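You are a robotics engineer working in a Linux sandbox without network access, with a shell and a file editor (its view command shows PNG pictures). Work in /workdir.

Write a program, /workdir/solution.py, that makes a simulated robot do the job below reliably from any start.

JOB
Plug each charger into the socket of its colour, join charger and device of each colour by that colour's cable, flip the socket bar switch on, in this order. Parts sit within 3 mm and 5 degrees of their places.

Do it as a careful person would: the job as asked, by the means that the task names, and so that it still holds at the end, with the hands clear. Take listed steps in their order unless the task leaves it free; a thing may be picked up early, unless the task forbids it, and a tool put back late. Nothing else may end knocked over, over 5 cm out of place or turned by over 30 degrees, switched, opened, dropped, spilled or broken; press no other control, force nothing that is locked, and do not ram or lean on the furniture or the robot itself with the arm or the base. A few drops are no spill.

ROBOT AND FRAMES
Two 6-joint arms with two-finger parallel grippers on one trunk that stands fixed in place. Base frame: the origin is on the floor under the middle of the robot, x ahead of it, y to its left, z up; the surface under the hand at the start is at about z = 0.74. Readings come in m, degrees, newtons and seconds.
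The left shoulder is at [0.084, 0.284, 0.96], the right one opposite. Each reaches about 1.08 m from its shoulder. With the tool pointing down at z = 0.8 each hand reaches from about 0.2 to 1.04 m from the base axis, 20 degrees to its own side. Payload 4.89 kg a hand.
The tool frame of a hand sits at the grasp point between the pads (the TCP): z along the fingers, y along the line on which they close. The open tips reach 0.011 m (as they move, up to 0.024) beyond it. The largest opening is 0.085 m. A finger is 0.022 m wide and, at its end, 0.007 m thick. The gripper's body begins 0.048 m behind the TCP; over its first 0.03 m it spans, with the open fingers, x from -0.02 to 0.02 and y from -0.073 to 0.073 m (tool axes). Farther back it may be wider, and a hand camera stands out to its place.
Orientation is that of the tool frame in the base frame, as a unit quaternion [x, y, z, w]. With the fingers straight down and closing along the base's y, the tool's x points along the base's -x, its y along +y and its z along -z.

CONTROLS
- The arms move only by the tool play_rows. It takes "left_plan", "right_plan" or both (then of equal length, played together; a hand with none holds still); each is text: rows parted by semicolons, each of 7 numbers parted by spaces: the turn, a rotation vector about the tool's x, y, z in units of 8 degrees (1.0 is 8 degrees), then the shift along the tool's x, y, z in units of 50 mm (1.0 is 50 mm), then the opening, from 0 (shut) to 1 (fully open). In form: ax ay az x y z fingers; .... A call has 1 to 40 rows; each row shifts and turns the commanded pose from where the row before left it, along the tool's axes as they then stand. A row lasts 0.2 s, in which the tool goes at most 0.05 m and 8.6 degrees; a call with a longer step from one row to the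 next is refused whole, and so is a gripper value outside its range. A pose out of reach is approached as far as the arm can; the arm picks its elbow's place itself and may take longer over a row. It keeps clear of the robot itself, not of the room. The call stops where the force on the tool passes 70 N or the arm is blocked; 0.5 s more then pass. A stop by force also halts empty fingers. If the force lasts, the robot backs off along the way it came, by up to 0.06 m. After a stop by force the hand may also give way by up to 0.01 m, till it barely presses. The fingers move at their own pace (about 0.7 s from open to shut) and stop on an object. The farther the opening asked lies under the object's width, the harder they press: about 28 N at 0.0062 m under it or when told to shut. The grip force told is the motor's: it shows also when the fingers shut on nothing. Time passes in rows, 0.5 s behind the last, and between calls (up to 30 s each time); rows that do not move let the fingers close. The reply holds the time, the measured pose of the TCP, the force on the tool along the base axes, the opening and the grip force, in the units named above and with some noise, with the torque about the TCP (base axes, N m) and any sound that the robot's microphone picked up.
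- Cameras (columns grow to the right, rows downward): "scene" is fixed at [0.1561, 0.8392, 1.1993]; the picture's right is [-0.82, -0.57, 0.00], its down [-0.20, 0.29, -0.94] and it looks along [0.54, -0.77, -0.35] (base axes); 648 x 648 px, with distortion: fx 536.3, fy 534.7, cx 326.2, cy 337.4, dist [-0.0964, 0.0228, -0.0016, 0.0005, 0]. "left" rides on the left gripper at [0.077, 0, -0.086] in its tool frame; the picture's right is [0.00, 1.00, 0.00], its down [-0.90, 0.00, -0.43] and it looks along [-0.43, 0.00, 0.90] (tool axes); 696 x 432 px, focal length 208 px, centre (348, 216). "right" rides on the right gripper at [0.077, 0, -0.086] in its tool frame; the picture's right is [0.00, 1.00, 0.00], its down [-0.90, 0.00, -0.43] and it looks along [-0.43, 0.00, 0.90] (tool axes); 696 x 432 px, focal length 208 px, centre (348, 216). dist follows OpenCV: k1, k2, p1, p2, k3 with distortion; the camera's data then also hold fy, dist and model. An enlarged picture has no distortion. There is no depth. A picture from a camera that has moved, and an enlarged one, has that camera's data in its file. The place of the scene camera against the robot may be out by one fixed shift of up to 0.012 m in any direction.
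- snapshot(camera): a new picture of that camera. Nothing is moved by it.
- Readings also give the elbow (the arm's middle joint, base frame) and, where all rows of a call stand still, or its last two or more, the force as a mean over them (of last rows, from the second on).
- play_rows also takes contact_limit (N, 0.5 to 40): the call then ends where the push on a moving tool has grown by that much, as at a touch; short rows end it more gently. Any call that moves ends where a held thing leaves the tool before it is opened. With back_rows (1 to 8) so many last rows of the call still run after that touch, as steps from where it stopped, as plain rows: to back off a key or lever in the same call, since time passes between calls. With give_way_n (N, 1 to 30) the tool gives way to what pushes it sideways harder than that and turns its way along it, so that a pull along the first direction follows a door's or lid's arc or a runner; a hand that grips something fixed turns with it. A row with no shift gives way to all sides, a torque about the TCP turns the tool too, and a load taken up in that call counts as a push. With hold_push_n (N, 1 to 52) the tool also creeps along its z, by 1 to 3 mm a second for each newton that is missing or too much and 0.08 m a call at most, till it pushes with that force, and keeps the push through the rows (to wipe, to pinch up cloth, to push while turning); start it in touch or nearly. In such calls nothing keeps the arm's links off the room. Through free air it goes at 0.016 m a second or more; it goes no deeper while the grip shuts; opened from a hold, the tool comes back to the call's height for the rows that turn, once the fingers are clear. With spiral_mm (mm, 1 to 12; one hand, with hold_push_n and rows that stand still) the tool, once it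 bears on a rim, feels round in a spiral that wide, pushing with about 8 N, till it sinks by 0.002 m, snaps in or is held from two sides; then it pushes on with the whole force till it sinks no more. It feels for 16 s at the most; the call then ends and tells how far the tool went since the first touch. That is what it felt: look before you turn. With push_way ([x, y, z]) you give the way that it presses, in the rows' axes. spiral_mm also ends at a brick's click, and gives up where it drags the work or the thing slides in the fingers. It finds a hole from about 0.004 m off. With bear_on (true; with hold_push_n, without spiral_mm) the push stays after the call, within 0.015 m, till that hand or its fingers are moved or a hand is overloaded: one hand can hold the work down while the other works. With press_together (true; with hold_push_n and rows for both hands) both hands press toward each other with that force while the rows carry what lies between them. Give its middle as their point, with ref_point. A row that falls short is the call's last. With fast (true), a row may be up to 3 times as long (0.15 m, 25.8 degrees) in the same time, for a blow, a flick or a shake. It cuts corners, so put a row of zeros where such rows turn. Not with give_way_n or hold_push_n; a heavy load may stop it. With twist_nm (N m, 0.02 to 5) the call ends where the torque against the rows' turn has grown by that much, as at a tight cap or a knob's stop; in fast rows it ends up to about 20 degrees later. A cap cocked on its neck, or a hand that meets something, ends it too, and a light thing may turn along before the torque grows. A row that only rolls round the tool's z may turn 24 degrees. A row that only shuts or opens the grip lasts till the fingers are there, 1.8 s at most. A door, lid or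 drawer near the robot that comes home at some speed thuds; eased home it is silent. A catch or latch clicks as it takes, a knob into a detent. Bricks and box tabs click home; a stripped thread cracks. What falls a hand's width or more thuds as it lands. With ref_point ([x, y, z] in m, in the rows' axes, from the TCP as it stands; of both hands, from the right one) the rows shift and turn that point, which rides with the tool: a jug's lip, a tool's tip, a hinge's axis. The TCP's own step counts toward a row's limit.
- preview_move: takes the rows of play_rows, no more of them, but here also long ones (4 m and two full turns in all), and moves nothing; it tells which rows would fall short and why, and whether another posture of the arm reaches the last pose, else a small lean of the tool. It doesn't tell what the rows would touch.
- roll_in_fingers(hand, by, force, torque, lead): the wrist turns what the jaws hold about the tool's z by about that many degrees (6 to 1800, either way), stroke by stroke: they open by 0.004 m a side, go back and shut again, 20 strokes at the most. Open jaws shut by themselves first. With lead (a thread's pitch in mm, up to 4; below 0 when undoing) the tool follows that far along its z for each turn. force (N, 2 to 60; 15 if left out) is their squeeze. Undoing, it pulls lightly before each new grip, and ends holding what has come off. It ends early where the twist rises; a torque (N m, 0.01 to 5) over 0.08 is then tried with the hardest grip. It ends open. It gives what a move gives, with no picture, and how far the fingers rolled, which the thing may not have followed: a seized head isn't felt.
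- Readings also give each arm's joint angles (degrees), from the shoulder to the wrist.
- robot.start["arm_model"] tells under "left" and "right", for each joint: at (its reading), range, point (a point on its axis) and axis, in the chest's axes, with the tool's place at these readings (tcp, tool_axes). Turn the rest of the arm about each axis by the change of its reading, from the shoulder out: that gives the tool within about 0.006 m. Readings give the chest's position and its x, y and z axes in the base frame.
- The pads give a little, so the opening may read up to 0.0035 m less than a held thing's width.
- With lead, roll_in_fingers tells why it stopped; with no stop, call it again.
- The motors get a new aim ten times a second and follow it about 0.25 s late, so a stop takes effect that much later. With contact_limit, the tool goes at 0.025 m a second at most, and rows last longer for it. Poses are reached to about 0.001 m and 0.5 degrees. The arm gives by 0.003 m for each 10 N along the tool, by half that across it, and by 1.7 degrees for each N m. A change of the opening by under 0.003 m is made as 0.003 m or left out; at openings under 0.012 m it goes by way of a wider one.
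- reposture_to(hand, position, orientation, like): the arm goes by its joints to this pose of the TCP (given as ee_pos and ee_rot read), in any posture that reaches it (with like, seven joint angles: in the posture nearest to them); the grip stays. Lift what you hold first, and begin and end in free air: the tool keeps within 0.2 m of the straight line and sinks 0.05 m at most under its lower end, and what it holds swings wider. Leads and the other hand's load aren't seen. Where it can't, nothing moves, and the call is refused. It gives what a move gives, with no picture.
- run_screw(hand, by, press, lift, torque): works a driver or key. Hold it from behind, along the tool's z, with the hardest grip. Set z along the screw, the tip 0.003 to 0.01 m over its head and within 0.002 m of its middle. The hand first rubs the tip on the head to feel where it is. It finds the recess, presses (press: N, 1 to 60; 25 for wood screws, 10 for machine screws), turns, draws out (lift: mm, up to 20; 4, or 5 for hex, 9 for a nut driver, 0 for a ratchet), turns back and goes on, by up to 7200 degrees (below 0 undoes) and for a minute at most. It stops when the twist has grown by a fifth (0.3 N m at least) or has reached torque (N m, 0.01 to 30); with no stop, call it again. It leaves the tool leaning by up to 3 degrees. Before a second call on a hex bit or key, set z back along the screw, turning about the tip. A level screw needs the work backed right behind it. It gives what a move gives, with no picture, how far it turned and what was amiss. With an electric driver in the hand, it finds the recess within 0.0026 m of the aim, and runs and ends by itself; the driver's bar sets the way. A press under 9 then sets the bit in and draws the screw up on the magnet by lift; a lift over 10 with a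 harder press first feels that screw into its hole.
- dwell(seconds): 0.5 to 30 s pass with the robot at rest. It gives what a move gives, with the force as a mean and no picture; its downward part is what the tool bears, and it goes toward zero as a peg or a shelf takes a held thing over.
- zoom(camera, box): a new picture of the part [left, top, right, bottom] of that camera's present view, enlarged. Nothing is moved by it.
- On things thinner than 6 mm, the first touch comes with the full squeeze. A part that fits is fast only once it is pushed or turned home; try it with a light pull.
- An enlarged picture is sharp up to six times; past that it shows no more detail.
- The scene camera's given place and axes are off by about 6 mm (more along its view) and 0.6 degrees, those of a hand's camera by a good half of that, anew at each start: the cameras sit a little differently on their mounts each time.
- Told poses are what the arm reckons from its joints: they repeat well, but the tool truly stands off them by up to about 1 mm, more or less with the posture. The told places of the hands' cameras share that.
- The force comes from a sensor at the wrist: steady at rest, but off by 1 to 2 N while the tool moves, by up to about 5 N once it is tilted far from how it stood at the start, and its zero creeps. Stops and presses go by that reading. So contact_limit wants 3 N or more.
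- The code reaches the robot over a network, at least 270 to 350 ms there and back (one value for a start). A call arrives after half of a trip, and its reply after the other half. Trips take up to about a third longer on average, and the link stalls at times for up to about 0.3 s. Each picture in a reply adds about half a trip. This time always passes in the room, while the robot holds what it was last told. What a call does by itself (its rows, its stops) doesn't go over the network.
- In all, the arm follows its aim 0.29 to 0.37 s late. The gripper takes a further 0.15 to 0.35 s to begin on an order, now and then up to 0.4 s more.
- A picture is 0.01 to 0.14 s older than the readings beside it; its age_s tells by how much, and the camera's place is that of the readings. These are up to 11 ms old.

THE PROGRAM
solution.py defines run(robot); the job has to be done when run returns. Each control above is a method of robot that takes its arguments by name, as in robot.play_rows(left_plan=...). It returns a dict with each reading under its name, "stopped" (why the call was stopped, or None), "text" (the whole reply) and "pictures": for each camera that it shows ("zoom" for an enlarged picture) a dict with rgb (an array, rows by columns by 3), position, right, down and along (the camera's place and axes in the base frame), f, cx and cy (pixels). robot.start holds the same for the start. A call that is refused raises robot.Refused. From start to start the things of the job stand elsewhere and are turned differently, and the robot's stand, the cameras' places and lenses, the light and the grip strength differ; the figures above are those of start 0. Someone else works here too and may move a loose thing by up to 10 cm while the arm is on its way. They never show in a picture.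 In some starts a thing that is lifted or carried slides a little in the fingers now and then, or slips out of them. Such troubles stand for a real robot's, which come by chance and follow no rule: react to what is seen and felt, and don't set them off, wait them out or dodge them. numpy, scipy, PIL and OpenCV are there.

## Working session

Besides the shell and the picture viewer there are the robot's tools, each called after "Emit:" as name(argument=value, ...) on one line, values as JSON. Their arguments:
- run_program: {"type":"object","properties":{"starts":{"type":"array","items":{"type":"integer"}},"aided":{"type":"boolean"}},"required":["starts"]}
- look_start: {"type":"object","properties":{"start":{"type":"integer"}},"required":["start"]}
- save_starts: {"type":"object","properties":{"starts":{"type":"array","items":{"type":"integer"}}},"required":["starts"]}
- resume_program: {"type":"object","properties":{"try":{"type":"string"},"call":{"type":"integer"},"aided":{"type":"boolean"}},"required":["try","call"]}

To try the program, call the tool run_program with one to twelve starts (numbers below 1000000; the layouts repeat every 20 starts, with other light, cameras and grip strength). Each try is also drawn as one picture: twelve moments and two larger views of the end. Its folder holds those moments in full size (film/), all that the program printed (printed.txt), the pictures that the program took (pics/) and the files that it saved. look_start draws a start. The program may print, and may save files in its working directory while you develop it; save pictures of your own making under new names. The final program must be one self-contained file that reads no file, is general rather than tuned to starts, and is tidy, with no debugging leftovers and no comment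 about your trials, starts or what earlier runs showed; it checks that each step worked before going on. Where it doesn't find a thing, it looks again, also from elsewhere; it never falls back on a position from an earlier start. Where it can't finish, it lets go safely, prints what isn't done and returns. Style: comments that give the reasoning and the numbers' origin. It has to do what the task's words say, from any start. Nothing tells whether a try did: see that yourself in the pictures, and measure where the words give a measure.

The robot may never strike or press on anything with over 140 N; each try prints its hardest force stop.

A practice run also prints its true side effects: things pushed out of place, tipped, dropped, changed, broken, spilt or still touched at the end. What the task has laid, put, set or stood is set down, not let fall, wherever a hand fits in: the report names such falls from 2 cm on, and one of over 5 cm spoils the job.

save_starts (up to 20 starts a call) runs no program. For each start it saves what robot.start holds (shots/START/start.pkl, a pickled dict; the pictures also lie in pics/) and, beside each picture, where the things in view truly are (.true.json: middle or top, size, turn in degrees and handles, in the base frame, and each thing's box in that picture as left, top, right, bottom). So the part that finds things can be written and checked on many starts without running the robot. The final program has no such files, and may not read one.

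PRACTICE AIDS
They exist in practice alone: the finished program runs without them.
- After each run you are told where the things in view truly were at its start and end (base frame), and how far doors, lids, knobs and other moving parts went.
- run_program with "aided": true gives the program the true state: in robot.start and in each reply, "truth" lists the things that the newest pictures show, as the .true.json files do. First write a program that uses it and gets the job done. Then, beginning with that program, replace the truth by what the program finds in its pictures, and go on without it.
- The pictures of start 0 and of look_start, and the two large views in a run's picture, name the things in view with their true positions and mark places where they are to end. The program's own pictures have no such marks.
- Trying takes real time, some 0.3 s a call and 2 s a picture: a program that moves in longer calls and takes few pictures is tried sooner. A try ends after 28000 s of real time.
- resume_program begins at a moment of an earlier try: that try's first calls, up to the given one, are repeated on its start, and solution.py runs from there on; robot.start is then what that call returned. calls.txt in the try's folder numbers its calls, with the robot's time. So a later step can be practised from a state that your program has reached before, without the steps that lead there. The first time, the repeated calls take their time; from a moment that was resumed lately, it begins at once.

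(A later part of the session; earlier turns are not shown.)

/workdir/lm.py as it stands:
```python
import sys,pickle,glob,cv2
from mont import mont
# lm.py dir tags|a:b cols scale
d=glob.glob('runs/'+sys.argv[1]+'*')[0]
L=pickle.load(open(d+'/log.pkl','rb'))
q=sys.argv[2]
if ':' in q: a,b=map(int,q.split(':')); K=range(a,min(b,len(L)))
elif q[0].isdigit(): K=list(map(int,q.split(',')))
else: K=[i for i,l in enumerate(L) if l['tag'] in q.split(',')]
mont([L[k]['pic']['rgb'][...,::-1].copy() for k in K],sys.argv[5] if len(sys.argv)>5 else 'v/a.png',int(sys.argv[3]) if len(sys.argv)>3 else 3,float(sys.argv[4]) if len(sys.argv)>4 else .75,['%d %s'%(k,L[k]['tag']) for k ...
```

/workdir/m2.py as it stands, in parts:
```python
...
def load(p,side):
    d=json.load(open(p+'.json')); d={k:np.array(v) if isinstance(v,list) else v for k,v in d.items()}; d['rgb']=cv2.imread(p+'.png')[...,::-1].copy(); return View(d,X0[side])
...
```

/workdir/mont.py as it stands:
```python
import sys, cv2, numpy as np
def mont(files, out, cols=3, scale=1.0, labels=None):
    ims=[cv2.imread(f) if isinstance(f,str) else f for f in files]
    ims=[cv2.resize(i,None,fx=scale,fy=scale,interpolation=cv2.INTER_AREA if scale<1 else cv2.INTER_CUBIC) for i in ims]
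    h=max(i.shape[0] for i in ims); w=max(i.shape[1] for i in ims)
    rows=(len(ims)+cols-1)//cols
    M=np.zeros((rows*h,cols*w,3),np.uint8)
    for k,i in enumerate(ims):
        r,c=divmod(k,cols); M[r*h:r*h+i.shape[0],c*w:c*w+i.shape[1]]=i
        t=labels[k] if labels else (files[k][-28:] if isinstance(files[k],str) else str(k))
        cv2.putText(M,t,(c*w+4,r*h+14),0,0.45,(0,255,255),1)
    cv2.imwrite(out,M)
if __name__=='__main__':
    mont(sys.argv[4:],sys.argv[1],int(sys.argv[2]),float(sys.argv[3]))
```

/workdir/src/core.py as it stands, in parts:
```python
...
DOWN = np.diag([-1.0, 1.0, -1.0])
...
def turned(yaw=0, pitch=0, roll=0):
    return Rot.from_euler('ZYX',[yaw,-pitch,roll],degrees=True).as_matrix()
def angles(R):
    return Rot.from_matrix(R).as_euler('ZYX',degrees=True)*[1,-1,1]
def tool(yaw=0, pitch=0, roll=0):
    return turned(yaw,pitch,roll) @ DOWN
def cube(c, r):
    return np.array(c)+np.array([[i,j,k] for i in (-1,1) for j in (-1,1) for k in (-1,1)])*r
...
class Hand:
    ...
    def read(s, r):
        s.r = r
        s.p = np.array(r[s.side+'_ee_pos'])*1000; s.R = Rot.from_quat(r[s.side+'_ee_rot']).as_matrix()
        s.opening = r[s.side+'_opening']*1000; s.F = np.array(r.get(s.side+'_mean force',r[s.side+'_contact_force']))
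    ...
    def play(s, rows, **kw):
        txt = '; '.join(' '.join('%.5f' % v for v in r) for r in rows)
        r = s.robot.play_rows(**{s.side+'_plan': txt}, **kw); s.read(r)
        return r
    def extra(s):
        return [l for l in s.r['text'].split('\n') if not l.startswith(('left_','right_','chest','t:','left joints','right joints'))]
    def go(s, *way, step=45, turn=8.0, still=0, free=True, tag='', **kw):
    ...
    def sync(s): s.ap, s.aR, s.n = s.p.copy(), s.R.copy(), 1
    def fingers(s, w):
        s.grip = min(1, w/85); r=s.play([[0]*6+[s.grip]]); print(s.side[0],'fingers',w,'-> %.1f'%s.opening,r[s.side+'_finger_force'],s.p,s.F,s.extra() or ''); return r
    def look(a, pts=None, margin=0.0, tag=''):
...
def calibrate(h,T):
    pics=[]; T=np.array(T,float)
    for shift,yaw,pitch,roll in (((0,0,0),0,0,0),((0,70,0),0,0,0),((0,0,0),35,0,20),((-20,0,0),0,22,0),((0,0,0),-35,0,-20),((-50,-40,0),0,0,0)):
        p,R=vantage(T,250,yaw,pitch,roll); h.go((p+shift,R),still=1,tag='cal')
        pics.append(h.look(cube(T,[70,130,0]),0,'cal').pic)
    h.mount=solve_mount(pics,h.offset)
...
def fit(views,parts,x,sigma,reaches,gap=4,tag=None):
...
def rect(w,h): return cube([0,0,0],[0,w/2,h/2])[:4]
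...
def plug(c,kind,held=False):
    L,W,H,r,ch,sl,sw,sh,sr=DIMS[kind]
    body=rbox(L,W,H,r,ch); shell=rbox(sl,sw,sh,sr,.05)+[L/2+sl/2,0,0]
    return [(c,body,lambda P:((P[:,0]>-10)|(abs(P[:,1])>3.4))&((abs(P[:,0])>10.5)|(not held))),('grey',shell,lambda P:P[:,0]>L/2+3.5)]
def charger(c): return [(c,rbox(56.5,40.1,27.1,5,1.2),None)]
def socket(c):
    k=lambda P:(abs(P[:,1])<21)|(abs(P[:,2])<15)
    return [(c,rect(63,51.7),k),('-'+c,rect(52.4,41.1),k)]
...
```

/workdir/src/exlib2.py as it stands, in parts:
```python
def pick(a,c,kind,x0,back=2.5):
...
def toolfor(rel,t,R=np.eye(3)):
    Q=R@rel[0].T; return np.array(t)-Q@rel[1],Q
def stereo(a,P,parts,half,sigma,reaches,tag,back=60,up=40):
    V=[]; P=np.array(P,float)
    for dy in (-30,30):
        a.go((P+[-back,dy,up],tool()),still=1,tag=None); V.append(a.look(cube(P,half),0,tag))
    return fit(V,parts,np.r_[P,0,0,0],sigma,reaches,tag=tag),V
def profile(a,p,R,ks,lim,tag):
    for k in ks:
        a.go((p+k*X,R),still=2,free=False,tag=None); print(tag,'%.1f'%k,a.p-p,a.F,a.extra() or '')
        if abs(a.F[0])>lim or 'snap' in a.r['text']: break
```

View /workdir/v/a.png

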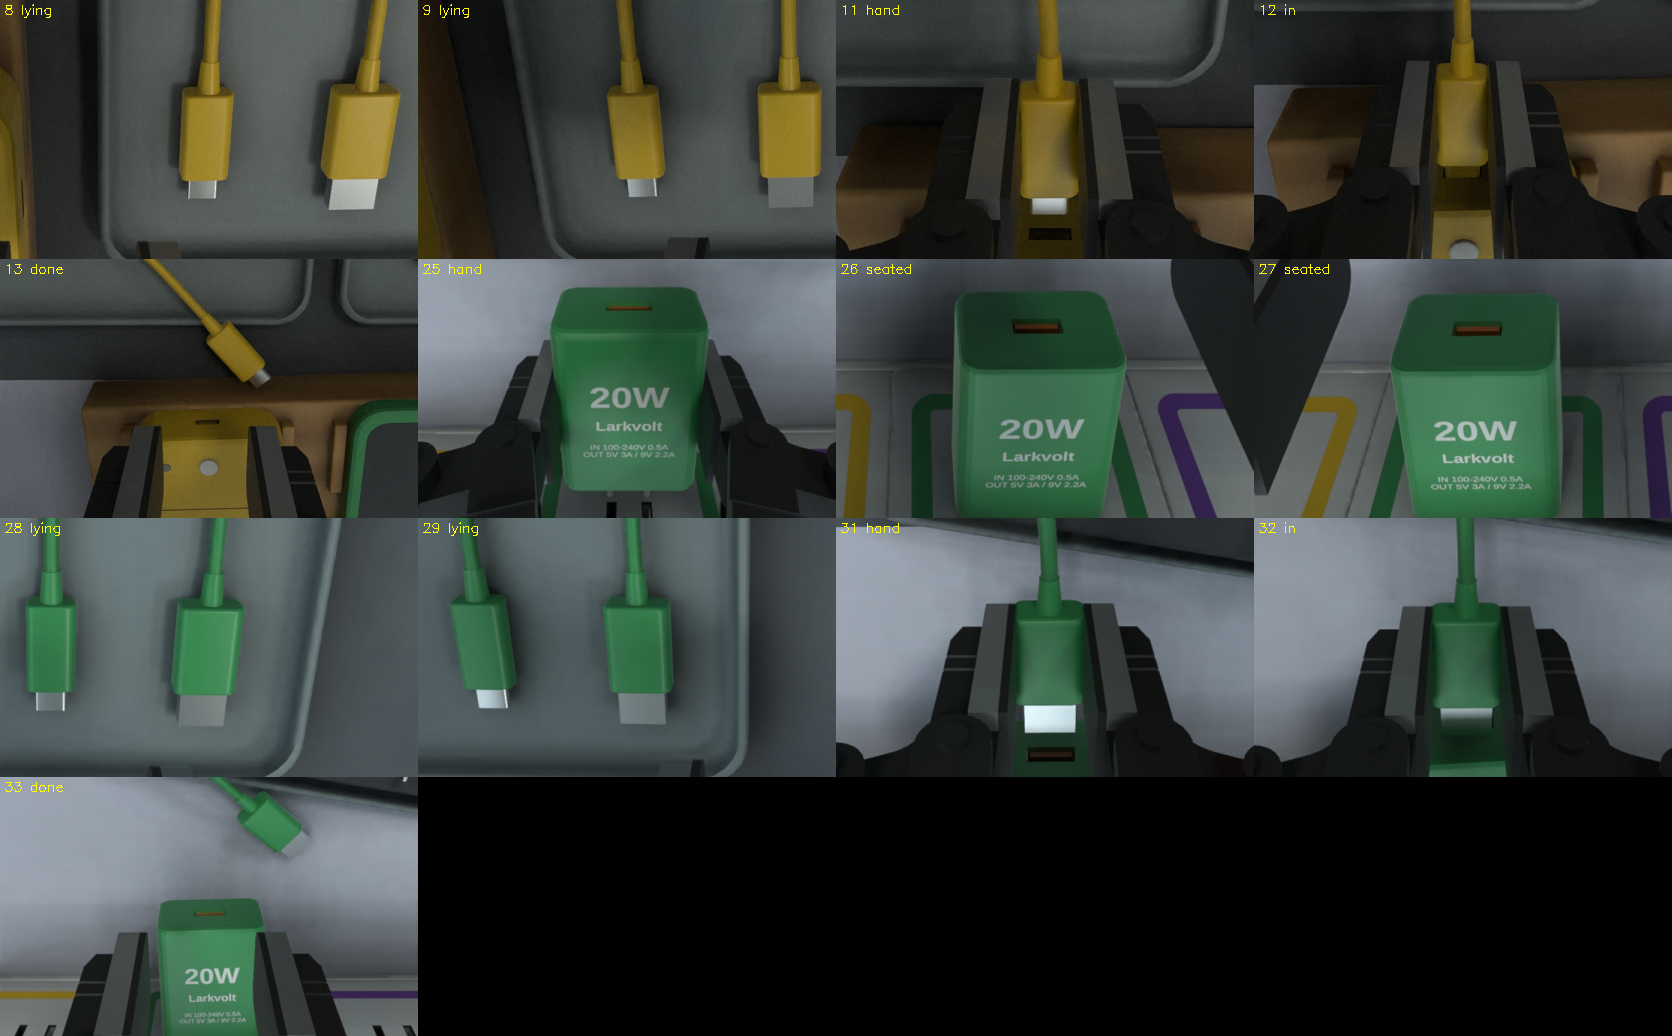

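```bash
cd /workdir; cut -c1-170 runs/012_start20/printed.txt | head -90; python3 lm.py 012_start20 0:9 3 .75 v/a.png
```

```text
l  t 49.5 [841.3   5.  808.6] e [ 0.3 -0.1 -0. ] [0.  0.1 0.2] F [-0.6  1.3 -1.1] o 0.0  
[ 78.79 -36.48 -18.66] [10.1, 57.6, 0.0, 68.8, 148.4, 55.3, 102.0]
l touch t 53.0 [841.    5.6 794.7] e [-0.   0.5 18.1] [0.  0.1 0.2] F [-0.5  1.1 -0.2] o 0.0 stopped in row 14 (left hand): the force on the tool changed by as much as wa
l press t 54.6 [840.9   5.6 794.6] e [-0.1  0.   2.4] [-0.2 -0.1  0.1] F [-1.67  1.29  3.66] o 0.0  
l press t 56.1 [840.9   5.7 794.5] e [-0.1  0.1  4.8] [-0.2 -0.2  0. ] F [-2.64  1.33  7.47] o 0.0  
l press t 57.6 [840.9   5.7 794.4] e [-0.1  0.1  7.2] [-0.2 -0.2  0. ] F [-3.53  1.45 10.98] o 0.0  
l press t 59.1 [840.8   5.8 794.3] e [-0.2  0.2  9.6] [-0.4 -0.5 -0. ] F [-4.89  1.71 16.11] o 0.0  
offset 0 0 [-1.2 -0.3  0.2]
push 1.5 [ 0.4 -0.2  0.3] [-0.23 -1.03 -0.23] [-2.83  0.18 -0.37] [-4.3, 1.9, 16.3] 
push 3.0 [ 1.  -0.3  0.1] [-0.23 -1.15 -0.23] [-6.33  0.47 -0.01] [-4.1, 1.7, 16.0] 
push 4.5 [ 2.4 -0.2 -0.1] [-0.23 -1.26 -0.23] [-8.08 -0.05  1.21] [-3.6, 1.6, 15.8] 
push 6.0 [ 2.8 -0.1  0. ] [-0.35 -1.26 -0.35] [-9.57 -1.65  1.9 ] [-3.6, 1.2, 16.1] 
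push 7.5 [ 3.9 -0.4  0. ] [-0.23 -1.26 -0.23] [-8.56 -0.34  1.75] [-2.6, 1.7, 16.0] 
push 9.0 [ 5.5 -0.1 -0.1] [-0.23 -1.26 -0.35] [-9.32 -1.93  2.49] [-2.0, 1.9, 16.0] 
push 10.5 [ 7.2 -0.7  0. ] [-0.35 -1.26 -0.35] [-9.28 -1.98  2.71] [-0.9, 2.3, 15.9] 
push 12.0 [ 8.6 -1.  -0.1] [-0.35 -1.37 -0.35] [-10.35  -2.71   2.91] [-0.4, 2.9, 15.9] 
push 13.5 [10.3 -1.3  0.2] [-0.35 -1.26 -0.46] [-10.45  -2.7    2.19] [-0.5, 2.9, 15.7] 
push 15.0 [12.4 -1.5  0.3] [-0.35 -1.26 -0.46] [-10.93  -3.69   1.78] [0.2, 3.9, 15.6] 
push 16.5 [13.2 -1.8  0.1] [-0.35 -1.26 -0.46] [-11.91  -4.05   3.68] [0.7, 4.1, 15.6] 
offset 0 -0.9 [-2.  -1.3 -0.5]
push 1.5 [-0.4 -1.4 -0.5] [-0.35 -1.03 -0.46] [-5.46 -9.44  5.18] [0.3, 4.4, 15.3] 
push 3.0 [ 0.9 -1.3 -0.3] [-0.35 -0.92 -0.46] [-4.97 -9.71  5.26] [0.2, 4.0, 15.7] 
push 4.5 [ 2.7 -1.3 -0.2] [-0.35 -0.91 -0.58] [-5.16 -9.52  5.14] [0.5, 4.5, 15.7] 
push 6.0 [ 4.5 -1.4  0. ] [-0.35 -0.92 -0.46] [-5.52 -9.16  5.29] [0.4, 4.3, 15.6] 
push 7.5 [ 6.  -1.4  0. ] [-0.35 -0.92 -0.46] [-4.9  -8.95  5.27] [0.2, 4.1, 15.7] 
push 9.0 [ 7.2 -1.4 -0.3] [-0.35 -0.92 -0.46] [-4.85 -8.97  5.47] [0.1, 4.3, 15.4] 
push 10.5 [ 8.9 -1.5 -0.1] [-0.35 -0.92 -0.46] [-4.52 -8.75  5.34] [0.2, 4.4, 15.9] 
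push 12.0 [10.5 -1.5 -0.2] [-0.35 -0.91 -0.58] [-4.74 -9.25  5.15] [0.5, 4.0, 15.2] 
push 13.5 [11.6 -1.6 -0.3] [-0.35 -0.92 -0.46] [-5.65 -8.84  5.49] [0.6, 4.1, 15.1] 
push 15.0 [11.8 -1.7 -0.2] [-0.35 -1.14 -0.58] [-9.47 -9.01  6.17] [0.8, 4.5, 15.3] 
push 16.5 [12.1 -1.6 -0.2] [-0.35 -1.26 -0.58] [-13.47  -8.93   6.91] [0.6, 3.7, 15.2] 
offset 0 0.9 [-0.5  0.4  0.8]
push 1.5 [ 1.2 -0.5  1.3] [-0.46 -0.92 -0.  ] [0.05 0.33 0.39] [0.0, 4.0, 16.2] 
push 3.0 [ 2.7 -0.3  0.8] [-0.46 -0.92 -0.  ] [-0.21  0.26  0.54] [-0.2, 3.9, 15.8] 
push 4.5 [ 3.6 -0.3  1.2] [-0.46 -0.92 -0.  ] [-0.26  0.19  0.23] [0.1, 4.2, 15.7] 
push 6.0 [ 5.9 -0.3  0.8] [-0.46 -0.92 -0.  ] [-0.25 -0.17  0.44] [-0.4, 3.9, 16.2] 
push 7.5 [ 7.1 -0.3  1.4] [-0.46 -0.92 -0.  ] [-0.73  0.08  0.47] [-0.5, 3.6, 15.5] 
push 9.0 [ 9.  -0.3  1. ] [-0.46 -0.92 -0.  ] [-0.19  0.01  0.71] [-0.3, 3.5, 16.3] 
push 10.5 [ 9.6 -0.2  1.3] [-0.46 -0.92 -0.  ] [-1.06 -0.48  1.12] [0.0, 3.5, 15.7] 
push 12.0 [10.  -0.1  1.3] [-0.34 -1.15 -0.12] [-6.26 -1.85  3.47] [0.3, 3.9, 15.4] 
push 13.5 [11.6 -0.7  1.3] [-0.34 -1.15 -0.12] [-8.62 -0.98  2.91] [0.7, 3.8, 15.3] 
push 15.0 [11.8 -0.7  1.4] [-0.35 -1.26 -0.12] [-12.37  -1.99   3.86] [1.6, 3.6, 15.2] 
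push 16.5 [13.6 -1.1  1.4] [-0.35 -1.26 -0.23] [-11.41  -2.78   2.76] [2.3, 4.1, 15.3] 
offset 0.9 0 [-1.8  0.6  0.3]
push 1.5 [1.7 1.1 0.2] [-0.35 -0.46 -0.46] [0.02 0.68 0.56] [1.6, 4.0, 16.0] 
push 3.0 [2.7 1.2 0.5] [-0.46 -0.46 -0.46] [ 0.24 -0.05  0.23] [1.6, 4.3, 16.0] 
push 4.5 [4.1 0.6 0.2] [-0.46 -0.46 -0.46] [-0.11 -0.11  0.1 ] [1.4, 3.8, 16.1] 
push 6.0 [ 5.8  1.5 -0.4] [-0.35 -0.46 -0.46] [0.17 0.19 0.27] [1.4, 3.6, 15.8] 
push 7.5 [7.4 0.9 0.2] [-0.46 -0.46 -0.35] [0.19 0.44 0.7 ] [1.3, 3.8, 15.7] 
push 9.0 [ 8.5  1.  -0.4] [-0.46 -0.46 -0.35] [-0.08  0.3   0.52] [1.3, 3.7, 15.7] 
push 10.5 [10.1  0.8 -0.1] [-0.46 -0.46 -0.35] [-0.37  0.27  0.24] [1.2, 3.6, 15.9] 
push 12.0 [11.9  1.1 -0.1] [-0.46 -0.46 -0.35] [-0.5  -0.27  0.19] [0.8, 3.9, 15.8] 
push 13.5 [13.1  1.  -0.7] [-0.46 -0.46 -0.35] [-0.21  0.2   0.08] [0.9, 3.8, 16.1] 
push 15.0 [13.5  1.  -0.4] [-0.35 -0.92 -0.35] [-3.53 -0.09 -0.22] [1.6, 3.4, 15.8] 
push 16.5 [13.6  1.2 -0.1] [-0.35 -1.14 -0.35] [-7.93 -0.36  0.78] [1.8, 3.6, 15.7] 
offset -0.9 0 [-0.9 -0.8 -0.2]
push 1.5 [ 1.6 -0.7  0.1] [-0.35 -0.69 -0.35] [-0.05  0.45  0.45] [1.6, 3.8, 16.0] 
push 3.0 [ 2.8 -0.9 -0.6] [-0.35 -0.69 -0.35] [-0.19  0.9   0.93] [1.3, 3.8, 16.0] 
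push 4.5 [ 4.2 -0.8 -0.1] [-0.35 -0.69 -0.35] [ 0.1   1.05 -0.05] [1.2, 3.8, 15.9] 
push 6.0 [ 5.7 -0.8 -0.7] [-0.35 -0.69 -0.35] [-0.55  0.55  0.2 ] [0.9, 3.5, 16.0] 
push 7.5 [ 7.1 -0.8 -0.2] [-0.35 -0.69 -0.35] [-0.61  0.64  0.2 ] [1.0, 3.6, 15.9] 
push 9.0 [ 9.  -0.7 -0.5] [-0.35 -0.69 -0.35] [-0.28  0.41 -0.02] [1.0, 3.6, 15.6] 
push 10.5 [10.2 -0.7 -0.3] [-0.35 -0.69 -0.35] [ 0.01  0.41 -0.21] [1.0, 3.8, 15.6] 
push 12.0 [11.2 -0.7  0. ] [-0.35 -0.69 -0.35] [-0.03  0.52 -0.36] [1.1, 3.5, 15.8] 
push 13.5 [13.2 -0.6 -0.2] [-0.35 -0.69 -0.35] [-0.81 -0.13 -0.18] [0.9, 3.5, 15.8] 
push 15.0 [13.3 -0.6 -0.1] [-0.35 -0.92 -0.35] [-3.75 -0.2  -0.06] [1.2, 3.5, 15.6] 
push 16.5 [13.4 -0.6 -0.1] [-0.35 -1.03 -0.35] [-8.93 -0.54  2.99] [1.6, 3.0, 15.2] 
pull 0.0 [ 0.   0.1 -0.7] [-0.43  0.31  0.08] 
pull -1.5 [-2.1  0.  -0.4] [ 0.23  0.55 -0.28] 
pull -3.0 [-2.8  0.1  0.1] [ 0.33  0.51 -0.11] 
pull -4.5 [-4.7 -0.1 -0.6] [ 0.56  0.01 -0.03] 
pull -6.0 [-6.6  0.2 -0.3] [0.71 0.2  0.27] 
pull -7.5 [-7.6 -0.5  0.1] [0.47 0.57 0.36] 
```

View /workdir/v/a.png

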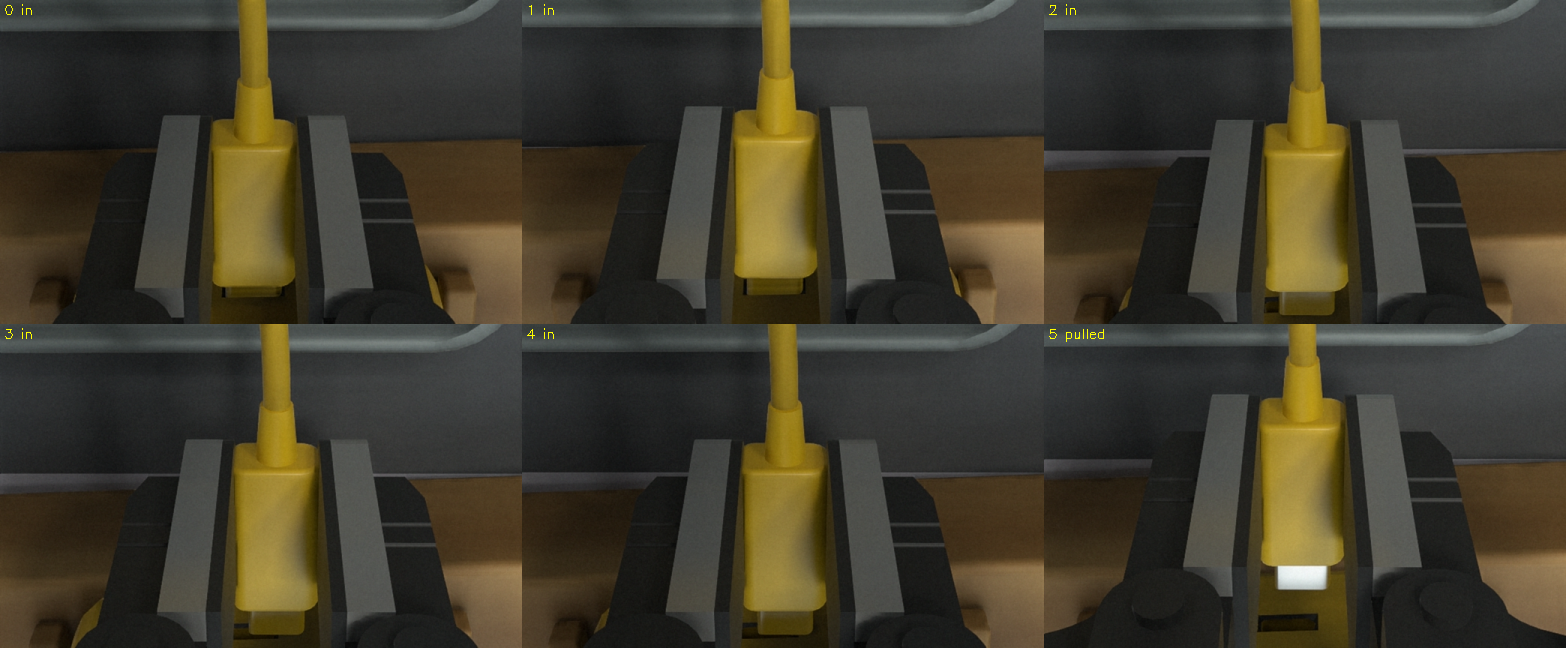

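```bash
cd /workdir; cat cal3.py | head -70; python3 - <<'E'
import json,pickle,numpy as np
for s in range(20):
    d=json.load(open('shots/%d/pics/000_left.true.json'%s)); T={t['name']:t for t in d['things']}
    st=pickle.load(open('shots/%d/start.pkl'%s,'rb'))
    print(s,T['red charger']['centre'],T['red charger']['yaw'],T['yellow wide plug']['centre'],T['red small plug']['centre'],st['left_ee_pos'],st['right_ee_pos'])
E
```

```text
import sys; sys.path.insert(0,'src')
from core import *
def ortho(v,T,half,mm):
    gx,gy=np.meshgrid(np.arange(-half[0],half[0],mm),np.arange(-half[1],half[1],mm),indexing='ij')
    P=np.stack([gx,gy,0*gx],-1)+T; uv=v.px(P).astype(np.float32)
    return cv2.remap(v.rgb,uv[...,0],uv[...,1],cv2.INTER_CUBIC,borderMode=cv2.BORDER_REPLICATE),uv
def tracks_lk(V,T,half=(110,170),mm=0.5,win=15,show=None):
    O=[ortho(v,T,half,mm) for v in V]
    G=[]
    for im,uv in O:
        g=np.log(cv2.GaussianBlur(im.astype(np.float32).mean(2),(0,0),1)+10); g=g-cv2.GaussianBlur(g,(0,0),6); G.append(g)
    inside=lambda uv:((uv>8)&(uv<[688,424])).all(-1)
    pts=cv2.goodFeaturesToTrack(G[0],300,0.01,10,mask=inside(O[0][1]).astype(np.uint8),blockSize=7)[:,0].astype(int)
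    UV=np.full((len(pts),len(V),2),np.nan); r=win//2+3; S=50
    Gp=[np.pad(g,S+r) for g in G]
    for i,(x,y) in enumerate(pts):
        UV[i,0]=O[0][1][y,x]; t=Gp[0][y+S:y+S+2*r+1,x+S:x+S+2*r+1]
        for j in range(1,len(V)):
            m=cv2.matchTemplate(Gp[j][y:y+2*S+2*r+1,x:x+2*S+2*r+1],t,cv2.TM_CCOEFF_NORMED)
            b,a=np.unravel_index(m.argmax(),m.shape); best=m[b,a]
            if not(0<a<2*S and 0<b<2*S) or best<.8: continue
            m2=m.copy(); m2[max(0,b-4):b+5,max(0,a-4):a+5]=-1
            if m2.max()>best-.05: continue
            pk=lambda u,v,w:.5*(u-w)/(u-2*v+w)
            q=np.array([y+b-S+pk(*m[b-1:b+2,a]),x+a-S+pk(*m[b,a-1:a+2])])
            uv=V[j].px(T+np.r_[q*mm-half,0])
            if inside(uv): UV[i,j]=uv
    return UV
def tracks_sift(V,T,half=(110,170),mm=0.45):
    sift=cv2.SIFT_create(3000,contrastThreshold=0.004); F=[]
    for v in V:
        im,uv=ortho(v,T,half,mm); g=cv2.cvtColor(im,cv2.COLOR_RGB2GRAY)
        k=sift.detect(g,((uv>8)&(uv<[688,424])).all(-1).astype(np.uint8))
        k=list({q.pt:q for q in k}.values())
        for q in k: q.angle=0
        k,d=sift.compute(g,k); P=T+np.c_[(np.array([q.pt[::-1] for q in k])-.25)*mm-half,np.zeros(len(k))]
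        F.append((P,v.px(P),d))
    UV=np.full((len(F[0][0]),len(V),2),np.nan); UV[:,0]=F[0][1]
    for j in range(1,len(V)):
        near=(np.linalg.norm(F[0][0][:,None]-F[j][0][None],axis=2)<25).astype(np.uint8)
        for m in cv2.BFMatcher().knnMatch(F[0][2],F[j][2],k=2,mask=near):
            if len(m)==2 and m[0].distance<0.75*m[1].distance: UV[m[0].queryIdx,j]=F[j][1][m[0].trainIdx]
    return UV
def ba(pics,offset,UV):
    def res(x,UV):
        V=[View(p,offset,x) for p in pics]; M=~np.isnan(UV[...,0]); U=np.nan_to_num(UV)
        D=np.stack([v.ray(U[:,j]) for j,v in enumerate(V)],1); D/=np.linalg.norm(D,axis=2,keepdims=True)
        A=(np.eye(3)-D[...,None]*D[...,None,:])*M[...,None,None]
        P=np.linalg.solve(A.sum(1)+1e-9*np.eye(3),np.einsum('tvij,vj->ti',A,np.array([v.C for v in V]))[...,None])[...,0]
        return np.stack([v.px(P)-U[:,j] for j,v in enumerate(V)],1)*M[...,None],P
    x=np.zeros(6)
    UV=UV[(~np.isnan(UV[...,0])).sum(1)>=2]
    for scale,lim in ((4,25),(2,8),(1,3),(.5,1.5),(.3,1.2)):
        e,P=res(x,UV)
        keep=(np.abs(e).max((1,2))<lim)&(abs(P[:,2]-770)<60)
        U=UV[keep]; M=~np.isnan(U[...,0])
        s=least_squares(lambda x:np.r_[res(x,U)[0][M].ravel(),x/[6,6,6,8,8,8]*.3],x,loss='cauchy',f_scale=scale); x=s.x
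    cov=np.linalg.inv(s.jac.T@s.jac)*0.3**2
    print('mount',x,'sd',np.sqrt(np.diag(cov)),'tracks',len(U),'per view',M.sum(0),'med %.2f'%np.median(np.abs(s.fun)))
    return x
if __name__=='__main__':
    L=pickle.load(open('runs/009_start0/log.pkl','rb'))[:6]
    pics=[l['pic'] for l in L]; off=L[0]['offset']; V=[View(p,off,np.zeros(6)) for p in pics]; T=np.array([700,-130,770.])
    for f in (tracks_lk,tracks_sift):
        t=time.time(); ba(pics,off,f(V,T)); print(time.time()-t)
0 [0.675, 0.34, 0.775] 170.0 [0.614, -0.226, 0.748] [0.654, 0.143, 0.748] [0.6791, 0.3937, 1.0285] [0.6145, -0.2046, 1.0142]
1 [0.669, 0.333, 0.775] 171.0 [0.614, -0.226, 0.748] [0.654, 0.143, 0.748] [0.6167, 0.3236, 1.009] [0.6016, -0.185, 1.0114]
2 [0.752, 0.306, 0.775] -179.0 [0.664, -0.276, 0.748] [0.704, 0.093, 0.748] [0.5788, 0.2508, 1.0221] [0.5318, -0.1763, 1.1132]
3 [0.664, 0.311, 0.775] -179.0 [0.614, -0.276, 0.748] [0.654, 0.093, 0.748] [0.5115, 0.2293, 1.1181] [0.5773, -0.1934, 1.088]
4 [0.693, 0.362, 0.775] -172.0 [0.614, -0.226, 0.748] [0.654, 0.143, 0.748] [0.5896, 0.4107, 1.1034] [0.5288, -0.1858, 1.0339]
5 [0.607, 0.35, 0.775] -180.0 [0.564, -0.226, 0.748] [0.604, 0.143, 0.748] [0.5561, 0.3253, 1.1184] [0.5816, -0.1821, 1.0667]
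6 [0.671, 0.353, 0.775] 180.0 [0.614, -0.226, 0.748] [0.654, 0.143, 0.748] [0.704, 0.3479, 1.0206] [0.5496, -0.1108, 1.11]
7 [0.708, 0.341, 0.775] 167.0 [0.614, -0.226, 0.748] [0.654, 0.143, 0.748] [0.5708, 0.3269, 1.0103] [0.5957, -0.1443, 1.1099]
8 [0.748, 0.347, 0.775] 177.0 [0.664, -0.226, 0.748] [0.704, 0.143, 0.748] [0.6752, 0.3052, 1.0244] [0.5487, -0.1116, 1.0926]
9 [0.737, 0.348, 0.775] 176.0 [0.664, -0.226, 0.748] [0.704, 0.143, 0.748] [0.4888, 0.2748, 1.1067] [0.5212, -0.2062, 1.0457]
10 [0.823, 0.279, 0.775] 178.0 [0.714, -0.276, 0.748] [0.754, 0.093, 0.748] [0.6126, 0.225, 1.0982] [0.5798, -0.2593, 1.0719]
11 [0.729, 0.357, 0.775] 175.0 [0.664, -0.226, 0.748] [0.704, 0.143, 0.748] [0.6289, 0.302, 1.0276] [0.614, -0.1834, 1.0247]
12 [0.776, 0.308, 0.775] 174.0 [0.665, -0.281, 0.748] [0.704, 0.093, 0.748] [0.6766, 0.3392, 1.0886] [0.6169, -0.2359, 1.0954]
13 [0.714, 0.306, 0.775] -177.0 [0.664, -0.276, 0.748] [0.704, 0.093, 0.748] [0.5904, 0.2753, 1.062] [0.5227, -0.2017, 1.0691]
14 [0.776, 0.351, 0.775] 171.0 [0.714, -0.226, 0.748] [0.754, 0.143, 0.748] [0.6763, 0.3379, 1.0605] [0.5936, -0.221, 1.081]
15 [0.662, 0.325, 0.775] 180.0 [0.564, -0.226, 0.748] [0.604, 0.143, 0.748] [0.5451, 0.341, 1.094] [0.5411, -0.1466, 1.0571]
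16 [0.671, 0.347, 0.775] -172.0 [0.614, -0.226, 0.748] [0.654, 0.143, 0.748] [0.5562, 0.3394, 1.016] [0.585, -0.1984, 1.109]
17 [0.718, 0.359, 0.775] 170.0 [0.614, -0.226, 0.748] [0.654, 0.143, 0.748] [0.5509, 0.3173, 1.0247] [0.6665, -0.1369, 1.014]
18 [0.829, 0.291, 0.775] 171.0 [0.714, -0.276, 0.748] [0.754, 0.093, 0.748] [0.6271, 0.3047, 1.0902] [0.5707, -0.1913, 1.0753]
19 [0.698, 0.342, 0.775] -178.0 [0.614, -0.226, 0.748] [0.654, 0.143, 0.748] [0.6596, 0.3264, 1.0326] [0.5656, -0.2146, 1.0878]
```

```bash
cd /workdir; cat > src/ex10.py <<'E'
def held(a,parts,rel,sigma,half,tag):
    R,t=a.R@rel[0],a.p+a.R@rel[1]
    v=a.look(cube([0,0,0],half)@R.T+t,4,tag); a.view=v
    x=fit([v],parts,np.r_[t,angles(R)],sigma,(8,6,4,3,3),tag=tag)
    rel=a.R.T@turned(*x[3:]),a.R.T@(x[:3]-a.p); print('   rel',rel[1],angles(DOWN@rel[0])); return rel
def push(a,p,R,top,lim,box):
    for dz in (0,-1,1):
        o=Z*dz; a.go((p+o-4*X,R),tag=None); a.go((p+o-1*X,R),still=2,tag=None); print('offset',dz,a.p-p); a.look(box,0,'near')
        for k in np.arange(.5,top,1.5):
            a.go((p+o+k*X,R),still=2,free=False,tag=None); print('push %.1f'%k,a.p-p,angles(a.R@DOWN),a.F,a.extra() or '')
            if abs(a.F[0])>lim or 'snap' in a.r['text']: break
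            if abs(a.F[0])>12 and (a.p-p)[0]<1.5: break
        a.look(box,0,'in')
        if 'snap' in a.r['text'] or (a.p-p)[0]>2: break
    a.go((a.ap+1.5*X,R),still=2,free=False,tag='more'); a.look(box,0,'in')
def main(robot):
    L, Rr = Hand(robot,'left'), Hand(robot,'right')
    calibrate(Rr,[700,-130,760]); a=Rr
    Q=turned(0,15)@tool(90,-38); H=np.array([836,-65,768.]); t=H-Q[:,2]*24.5
    a.go(([600,-230,900],tool()),tag=None)
    L.grip=0; home=L.p.copy()
    L.go(([700,300,950],tool(45)),(t+Z*90+Y*40,Q),(t+Z*14,Q),still=1); print(L.r['left_joint angles'])
    L.go((t-Z*10,Q),step=1.5,contact_limit=5,free=False,tag='touch')
    r=L.play([[0]*7]*3,hold_push_n=45,bear_on=True,push_way=list(L.R.T@-Z)); print('hold',r['t'],L.p,L.F,L.extra())
    P,V=stereo(a,[700,-228,780],[('dark',rect(9.3,3.45),None)],12,[5,5,5,3,.1,1],(20,10,5,3,3),'port'); P=P[:3]
    a.go(([640,-200,850],tool(20)),tag=None)
    rel=pick(a,'yellow','small',[654,-227,748,89,0,0])
    p,R=toolfor(rel,P-18.45*X)
    a.go((a.p+Z*50,a.R),(p-32*X+Z*15,R),(p-8*X,R),step=20,still=1); assert a.opening>10
    rel=held(a,plug('yellow','small',True),rel,[1,1,.3,1,4,.3],[26,10,4],'hand')
    fit([a.view],[('dark',rect(9.3,3.45),None)],np.r_[P,0,0,0],[.01,2,2,.1,.1,.1],(10,5,3,3),tag='port2')
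    p,R=toolfor(rel,P-18.45*X); print('holder',a.r['left_contact_force'],a.r['left_ee_pos'])
    push(a,p,R,24,28,cube(P-10*X,[22,10,4])); print('holder',a.r['left_contact_force'],a.r['left_ee_pos'])
    a.go((a.p-.5*X,R),still=2,free=False,tag='ease'); a.fingers(22); a.go((a.p+Z*50-15*X,R),tag=None); a.grip=1; a.go((a.ap-20*X,R),tag=None); a.look(cube(P,[30,30,10]),0,'done')
    a.go(([600,-300,950],tool()),tag=None)
    a=L; L.read(Rr.r); L.sync(); L.go((L.p+Z*60,L.R),([700,300,950],tool(45)),tag=None); L.grip=1
    calibrate(L,[650,300,760])
    S,V=stereo(a,[814,261,779.5],socket('green'),[3,36,30],[5,5,5,3,.1,1],(25,15,8,4,3,3),'socket',50,60)
    c=np.array([653,262.4,775.5,-10,0,0]); a.grip=62/85; V=[]
    for dy in (-25,25):
        a.go((c[:3]+[10,dy,70],tool(-10)),still=1,tag=None); V.append(a.look(cube(c[:3],[40,30,14]),0,'charger'))
    c=fit(V,charger('green'),c,[5,5,3,5,1,1],(25,15,8,4,3,3),tag='charger')
    R=tool(c[3]); a.go((c[:3]+Z*55,R),(c[:3]+Z*10,R),step=25,tag=None); a.fingers(0)
    rel=a.R.T@turned(c[3]),a.R.T@(c[:3]-a.p); T=S[:3]+[-44,0,1.1]
    p,R=toolfor(rel,T); a.go((a.p+Z*15,a.R),(p-30*X+Z*8,R),(p-10*X,R),step=20,still=1); assert a.opening>30
    rel=held(a,charger('green'),rel,[3,1,2,1,3,.3],[34,22,14],'hand')
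    p,R=toolfor(rel,T); a.go((p-6*X,R),tag=None); a.go((p-3*X,R),tag=None)
    a.go((p+23*X,R),step=2,still=2,free=False,tag='push'); a.go((a.p-X,R),still=2,free=False); a.fingers(55); a.grip=1; a.go((a.p+Z*50,R),tag=None)
    P=S[:3]+[-56,0,1.1]; V=[]
    for dy in (-30,30):
        a.go((P+[-60,dy,50],tool()),still=1,tag=None); V.append(a.look(cube(P+[20,0,0],[30,25,15]),0,'seated'))
    c=fit(V,charger('green'),np.r_[P+28*X,0,0,0],[3,3,3,3,3,3],(15,8,4,3,3),tag='seated')
    P=fit(V,[('dark',rect(12.5,5.1),None)],np.r_[c[:3]-28.25*X,0,0,0],[3,3,3,.1,.1,.1],(8,4,3,3),tag='usba')[:3]
    a.go((P+[-90,0,45],tool(0,20)),still=1,tag=None); a.look(cube(P,8),0,'key')
    a.go(([600,200,860],tool(45)),tag=None)
    rel=pick(a,'green','wide',[530,144,748,91,0,0])
    p,R=toolfor(rel,P-21.75*X)
    a.go((a.p+Z*60,a.R),(p-50*X+Z*30,R),(p-10*X,R),step=25,still=1); assert a.opening>10
    rel=held(a,plug('green','wide',True),rel,[1,1,.3,1,4,.3],[30,10,4],'hand')
    fit([a.view],[('dark',rect(12.5,5.1),None)],np.r_[P,0,0,0],[.01,2,2,.1,.1,.1],(10,5,3,3),tag='port2')
    p,R=toolfor(rel,P-21.75*X)
    push(a,p,R,26,36,cube(P-10*X,[24,10,4]))
    a.go((a.p,R),still=2,free=False,tag='ease')
    profile(a,a.p.copy(),a.R,(-1,-2,-3),4,'pull'); a.go((a.p,a.R),free=False,tag=None)
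    a.fingers(26); a.go((a.p+Z*50-15*X,R),tag=None); a.grip=1; a.go((a.ap-20*X,R),tag=None); a.look(cube(P,[30,30,10]),0,'done')
    print('\n'*3+'.'*1500)
E
cat src/core.py src/exlib2.py src/ex10.py > solution.py
```

```text
(no output)
```

Emit:
run_program(starts=[20,40,60])

```text
start 20: the program ran to its end; ended at 196 s after 135 calls; force stops 0; side effects: none; picture: runs/013_start20/film.png
truly, at the start (base frame, m): red charger middle [0.675, 0.34, 0.775], turned 170.0 degrees; green charger middle [0.661, 0.261, 0.775], turned 170.0 degrees; yellow charger middle [0.582, 0.357, 0.775], turned 170.0 degrees; purple charger middle [0.567, 0.279, 0.775], turned 170.0 degrees; red cable middle [0.634, -0.02, 0.746]; red wide plug middle [0.614, 0.144, 0.748], turned 91.0 degrees; red small plug middle [0.654, 0.143, 0.748], turned 88.0 degrees; green cable middle [0.55, -0.02, 0.746]; green wide plug middle [0.53, 0.144, 0.748], turned 91.0 degrees; green small plug middle [0.57, 0.143, 0.748], turned 87.0 degrees; yellow cable middle [0.634, -0.39, 0.746]; yellow wide plug middle [0.614, -0.226, 0.748], turned 91.0 degrees; yellow small plug middle [0.654, -0.227, 0.748], turned 89.0 degrees; purple cable middle [0.55, -0.39, 0.746]; purple wide plug middle [0.53, -0.226, 0.748], turned 91.0 degrees; purple small plug middle [0.57, -0.227, 0.748], turned 89.0 degrees
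truly, at the end (base frame, m): red charger middle [0.675, 0.34, 0.775], turned 170.0 degrees; green charger middle [0.794, 0.26, 0.781], turned -7.0 degrees; yellow charger middle [0.582, 0.357, 0.775], turned 170.0 degrees; purple charger middle [0.567, 0.279, 0.775], turned 170.0 degrees; red cable middle [0.636, -0.02, 0.746]; red wide plug middle [0.614, 0.144, 0.748], turned 105.0 degrees; red small plug middle [0.654, 0.143, 0.748], turned 91.0 degrees; green cable middle [0.597, 0.108, 0.751]; green wide plug middle [0.733, 0.282, 0.749], turned -131.0 degrees; green small plug middle [0.572, 0.16, 0.748], turned 141.0 degrees; yellow cable middle [0.617, -0.356, 0.752]; yellow wide plug middle [0.615, -0.222, 0.748], turned 91.0 degrees; yellow small plug middle [0.689, -0.228, 0.782], turned 21.0 degrees; purple cable middle [0.55, -0.39, 0.746]; purple wide plug middle [0.53, -0.226, 0.748], turned 90.0 degrees; purple small plug middle [0.57, -0.227, 0.748], turned 88.0 degrees
11  0.72 -1.05] [ 0.   -2.18  0.  ] [-0.15 -0.19 -0.16] 
push 2.0 [ 0.61  0.22 -0.95] [ 0.   -2.41  0.  ] [-3.22 -0.65  0.46] 
push 3.5 [ 0.51  0.12 -0.95] [ 0.12 -2.64  0.12] [-8.18  0.53  1.96] 
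push 5.0 [ 0.61  0.02 -0.85] [ 0.12 -2.86  0.12] [-12.89   0.89   3.03] 
offset 1 [-1.09  0.02  0.85]
push 0.5 [ 0.31 -0.08  0.95] [ 0.   -2.18  0.  ] [-0.4  -0.31  0.02] 
push 2.0 [ 0.51 -0.18  1.05] [ 0.   -2.41  0.11] [-3.89  0.13  1.12] 
push 3.5 [ 0.61 -0.18  1.25] [ 0.   -2.98  0.11] [-8.94  0.44  2.15] 
push 5.0 [ 0.71 -0.18  1.25] [ 0.12 -3.21  0.12] [-13.46   0.76   2.96] 
l more t 183.3 [734.6 260.9 802. ] e [-5.7 -0.2  0.4] [0.1 1.1 0.2] F [-19.47  -0.08   4.44] o 15.9  
l ease t 185.3 [734.3 260.9 801.9] e [-0.3  0.  -0.1] [-0.   0.2  0.1] F [-1.29 -0.27  0.01] o 15.9  
pull -1.0 [-1.3  0.1 -0.1] [-0.13 -0.33 -0.05] 
pull -2.0 [-1.3  0.1 -0.1] [-0.1  -0.33 -0.14] 
pull -3.0 [-2.9  0.2  0. ] [ 0.19 -0.31  0.03] 
l fingers 26 -> 25.9 0.1 [731.4 261.1 801.9] [ 0.23 -0.25  0.02] 



............................................................................................................................................................................................................................................................................................................................................................................................................................................................................................................................................................................................................................................................................................................................................................................................................................................................................................................................................................................................................................................................................................................................................................................................................................................................................................................................................................................................................................................................................................................................................................

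start 40: the program ran to its end; ended at 211 s after 141 calls; force stops 0; side effects: none; picture: runs/013_start40/film.png
truly, at the start (base frame, m): red charger middle [0.675, 0.34, 0.775], turned 170.0 degrees; green charger middle [0.661, 0.261, 0.775], turned 170.0 degrees; yellow charger middle [0.582, 0.357, 0.775], turned 170.0 degrees; purple charger middle [0.567, 0.279, 0.775], turned 170.0 degrees; red cable middle [0.634, -0.02, 0.746]; red wide plug middle [0.614, 0.144, 0.748], turned 91.0 degrees; red small plug middle [0.654, 0.143, 0.748], turned 88.0 degrees; green cable middle [0.55, -0.02, 0.746]; green wide plug middle [0.53, 0.144, 0.748], turned 91.0 degrees; green small plug middle [0.57, 0.143, 0.748], turned 87.0 degrees; yellow cable middle [0.634, -0.39, 0.746]; yellow wide plug middle [0.614, -0.226, 0.748], turned 91.0 degrees; yellow small plug middle [0.654, -0.227, 0.748], turned 89.0 degrees; purple cable middle [0.55, -0.39, 0.746]; purple wide plug middle [0.53, -0.226, 0.748], turned 91.0 degrees; purple small plug middle [0.57, -0.227, 0.748], turned 89.0 degrees
truly, at the end (base frame, m): red charger middle [0.675, 0.34, 0.775], turned 170.0 degrees; green charger middle [0.795, 0.26, 0.781], turned -8.0 degrees; yellow charger middle [0.582, 0.357, 0.775], turned 170.0 degrees; purple charger middle [0.567, 0.279, 0.775], turned 170.0 degrees; red cable middle [0.635, -0.02, 0.746]; red wide plug middle [0.614, 0.144, 0.748], turned 121.0 degrees; red small plug middle [0.654, 0.143, 0.748], turned 88.0 degrees; green cable middle [0.593, 0.118, 0.754]; green wide plug middle [0.748, 0.26, 0.781], turned -76.0 degrees; green small plug middle [0.573, 0.161, 0.748], turned 155.0 degrees; yellow cable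 middle [0.621, -0.357, 0.747]; yellow wide plug middle [0.615, -0.221, 0.748], turned 72.0 degrees; yellow small plug middle [0.649, -0.177, 0.756], turned 74.0 degrees; purple cable middle [0.549, -0.39, 0.746]; purple wide plug middle [0.53, -0.226, 0.748], turned 91.0 degrees; purple small plug middle [0.57, -0.227, 0.748], turned 92.0 degrees
-1.27 -1.02 -1.04] [-1.9   1.64  0.04] 
push 3.5 [ 2.21  0.37 -0.48] [-1.27 -1.13 -1.04] [-4.07  2.1   0.33] 
push 5.0 [ 3.51  0.17 -0.48] [-1.27 -1.02 -0.81] [-5.95  2.33  0.47] 
push 6.5 [ 4.01  0.07 -0.48] [-1.15 -1.14 -0.81] [-6.68  2.57  0.67] 
push 8.0 [ 4.31  0.17 -0.58] [-1.27 -1.25 -0.82] [-9.22  2.1   1.45] 
push 9.5 [ 5.11  0.07 -0.38] [-1.27 -1.25 -0.82] [-11.32   1.29   2.37] 
push 11.0 [ 5.81  0.17 -0.28] [-1.15 -1.37 -0.7 ] [-14.96   2.96   3.26] 
push 12.5 [ 6.21  0.17 -0.28] [-1.27 -1.6  -0.71] [-19.02   2.81   4.22] 
push 14.0 [ 9.81 -0.13 -0.38] [-1.27 -1.25 -0.82] [-13.48   1.39   2.97] ['heard: snap']
l more t 199.6 [745.2 260.1 800.8] e [-5.5 -0.2  0.7] [0.2 0.5 0.3] F [-17.28   3.08   4.03] o 16.1  
l ease t 201.6 [745.  260.2 800.7] e [-0.2  0.1 -0.1] [ 0.1 -0.3  0.3] F [-1.31  0.95  0.1 ] o 16.1  
pull -1.0 [-0.2  0.   0.2] [ 2.4   0.78 -0.66] 
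pull -2.0 [-0.1  0.   0.6] [ 4.82  1.28 -0.91] 
l fingers 26 -> 25.5 0.0 [744.8 260.2 801.4] [-0.19  0.02 -0.09] 



............................................................................................................................................................................................................................................................................................................................................................................................................................................................................................................................................................................................................................................................................................................................................................................................................................................................................................................................................................................................................................................................................................................................................................................................................................................................................................................................................................................................................................................................................................................................................................

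start 60: the program ran to its end; ended at 208 s after 136 calls; force stops 0; side effects: none; picture: runs/013_start60/film.png
truly, at the start (base frame, m): red charger middle [0.675, 0.34, 0.775], turned 170.0 degrees; green charger middle [0.661, 0.261, 0.775], turned 170.0 degrees; yellow charger middle [0.582, 0.357, 0.775], turned 170.0 degrees; purple charger middle [0.567, 0.279, 0.775], turned 170.0 degrees; red cable middle [0.634, -0.02, 0.746]; red wide plug middle [0.614, 0.144, 0.748], turned 91.0 degrees; red small plug middle [0.654, 0.143, 0.748], turned 88.0 degrees; green cable middle [0.55, -0.02, 0.746]; green wide plug middle [0.53, 0.144, 0.748], turned 91.0 degrees; green small plug middle [0.57, 0.143, 0.748], turned 87.0 degrees; yellow cable middle [0.634, -0.39, 0.746]; yellow wide plug middle [0.614, -0.226, 0.748], turned 91.0 degrees; yellow small plug middle [0.654, -0.227, 0.748], turned 89.0 degrees; purple cable middle [0.55, -0.39, 0.746]; purple wide plug middle [0.53, -0.226, 0.748], turned 91.0 degrees; purple small plug middle [0.57, -0.227, 0.748], turned 89.0 degrees
truly, at the end (base frame, m): red charger middle [0.675, 0.34, 0.775], turned 170.0 degrees; green charger middle [0.795, 0.26, 0.781], turned 12.0 degrees; yellow charger middle [0.582, 0.357, 0.775], turned 170.0 degrees; purple charger middle [0.567, 0.279, 0.775], turned 170.0 degrees; red cable middle [0.636, -0.02, 0.746]; red wide plug middle [0.614, 0.144, 0.748], turned 101.0 degrees; red small plug middle [0.654, 0.143, 0.748], turned 91.0 degrees; green cable middle [0.596, 0.109, 0.751]; green wide plug middle [0.734, 0.28, 0.749], turned -131.0 degrees; green small plug middle [0.572, 0.16, 0.748], turned 143.0 degrees; yellow cable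 middle [0.617, -0.356, 0.752]; yellow wide plug middle [0.615, -0.222, 0.748], turned 90.0 degrees; yellow small plug middle [0.689, -0.228, 0.782], turned -50.0 degrees; purple cable middle [0.55, -0.39, 0.746]; purple wide plug middle [0.53, -0.226, 0.748], turned 89.0 degrees; purple small plug middle [0.57, -0.227, 0.748], turned 89.0 degrees
-0.54 -0.59] [-0.24 -2.98 -0.24] [ 0.09  0.15 -0.51] 
push 2.0 [ 0.71 -0.34 -0.39] [-0.24 -3.21 -0.24] [-4.03  0.45  0.16] 
push 3.5 [ 0.81 -0.34 -0.29] [-0.35 -3.44 -0.24] [-8.55  0.7   1.19] 
push 5.0 [ 1.11 -0.24 -0.29] [-0.35 -3.67 -0.24] [-12.84   1.07   2.32] 
offset 1 [-0.79 -0.14  1.01]
push 0.5 [ 0.61 -0.04  1.21] [-0.35 -2.86 -0.24] [ 0.46  0.13 -0.57] 
push 2.0 [ 0.91 -0.04  1.21] [-0.35 -3.09 -0.12] [-3.31  0.36  0.31] 
push 3.5 [ 1.01 -0.14  1.31] [-0.23 -3.44 -0.12] [-8.24  0.76  1.5 ] 
push 5.0 [ 1.11 -0.14  1.31] [-0.12 -3.55 -0.12] [-12.59   1.05   2.6 ] 
l more t 194.0 [735.2 260.5 802.5] e [-5.3 -0.   0.4] [-0.2  1.   0. ] F [-17.21   1.41   3.77] o 16.0  
l ease t 196.2 [734.7 260.5 803.3] e [-0.5  0.   0.8] [-0.3  0.1  0. ] F [-1.65  0.14 -1.13] o 16.0  
pull -1.0 [-1.5  0.1 -0.2] [ 0.27  0.1  -0.92] 
pull -2.0 [-1.5  0.1 -0.2] [ 0.3   0.16 -0.89] 
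pull -3.0 [-2.6 -0.1  0.1] [ 0.32  0.09 -0.4 ] 
l fingers 26 -> 26.0 0.0 [732.  260.4 803.5] [ 0.29  0.1  -0.3 ] 



............................................................................................................................................................................................................................................................................................................................................................................................................................................................................................................................................................................................................................................................................................................................................................................................................................................................................................................................................................................................................................................................................................................................................................................................................................................................................................................................................................................................................................................................................................................................................................
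```

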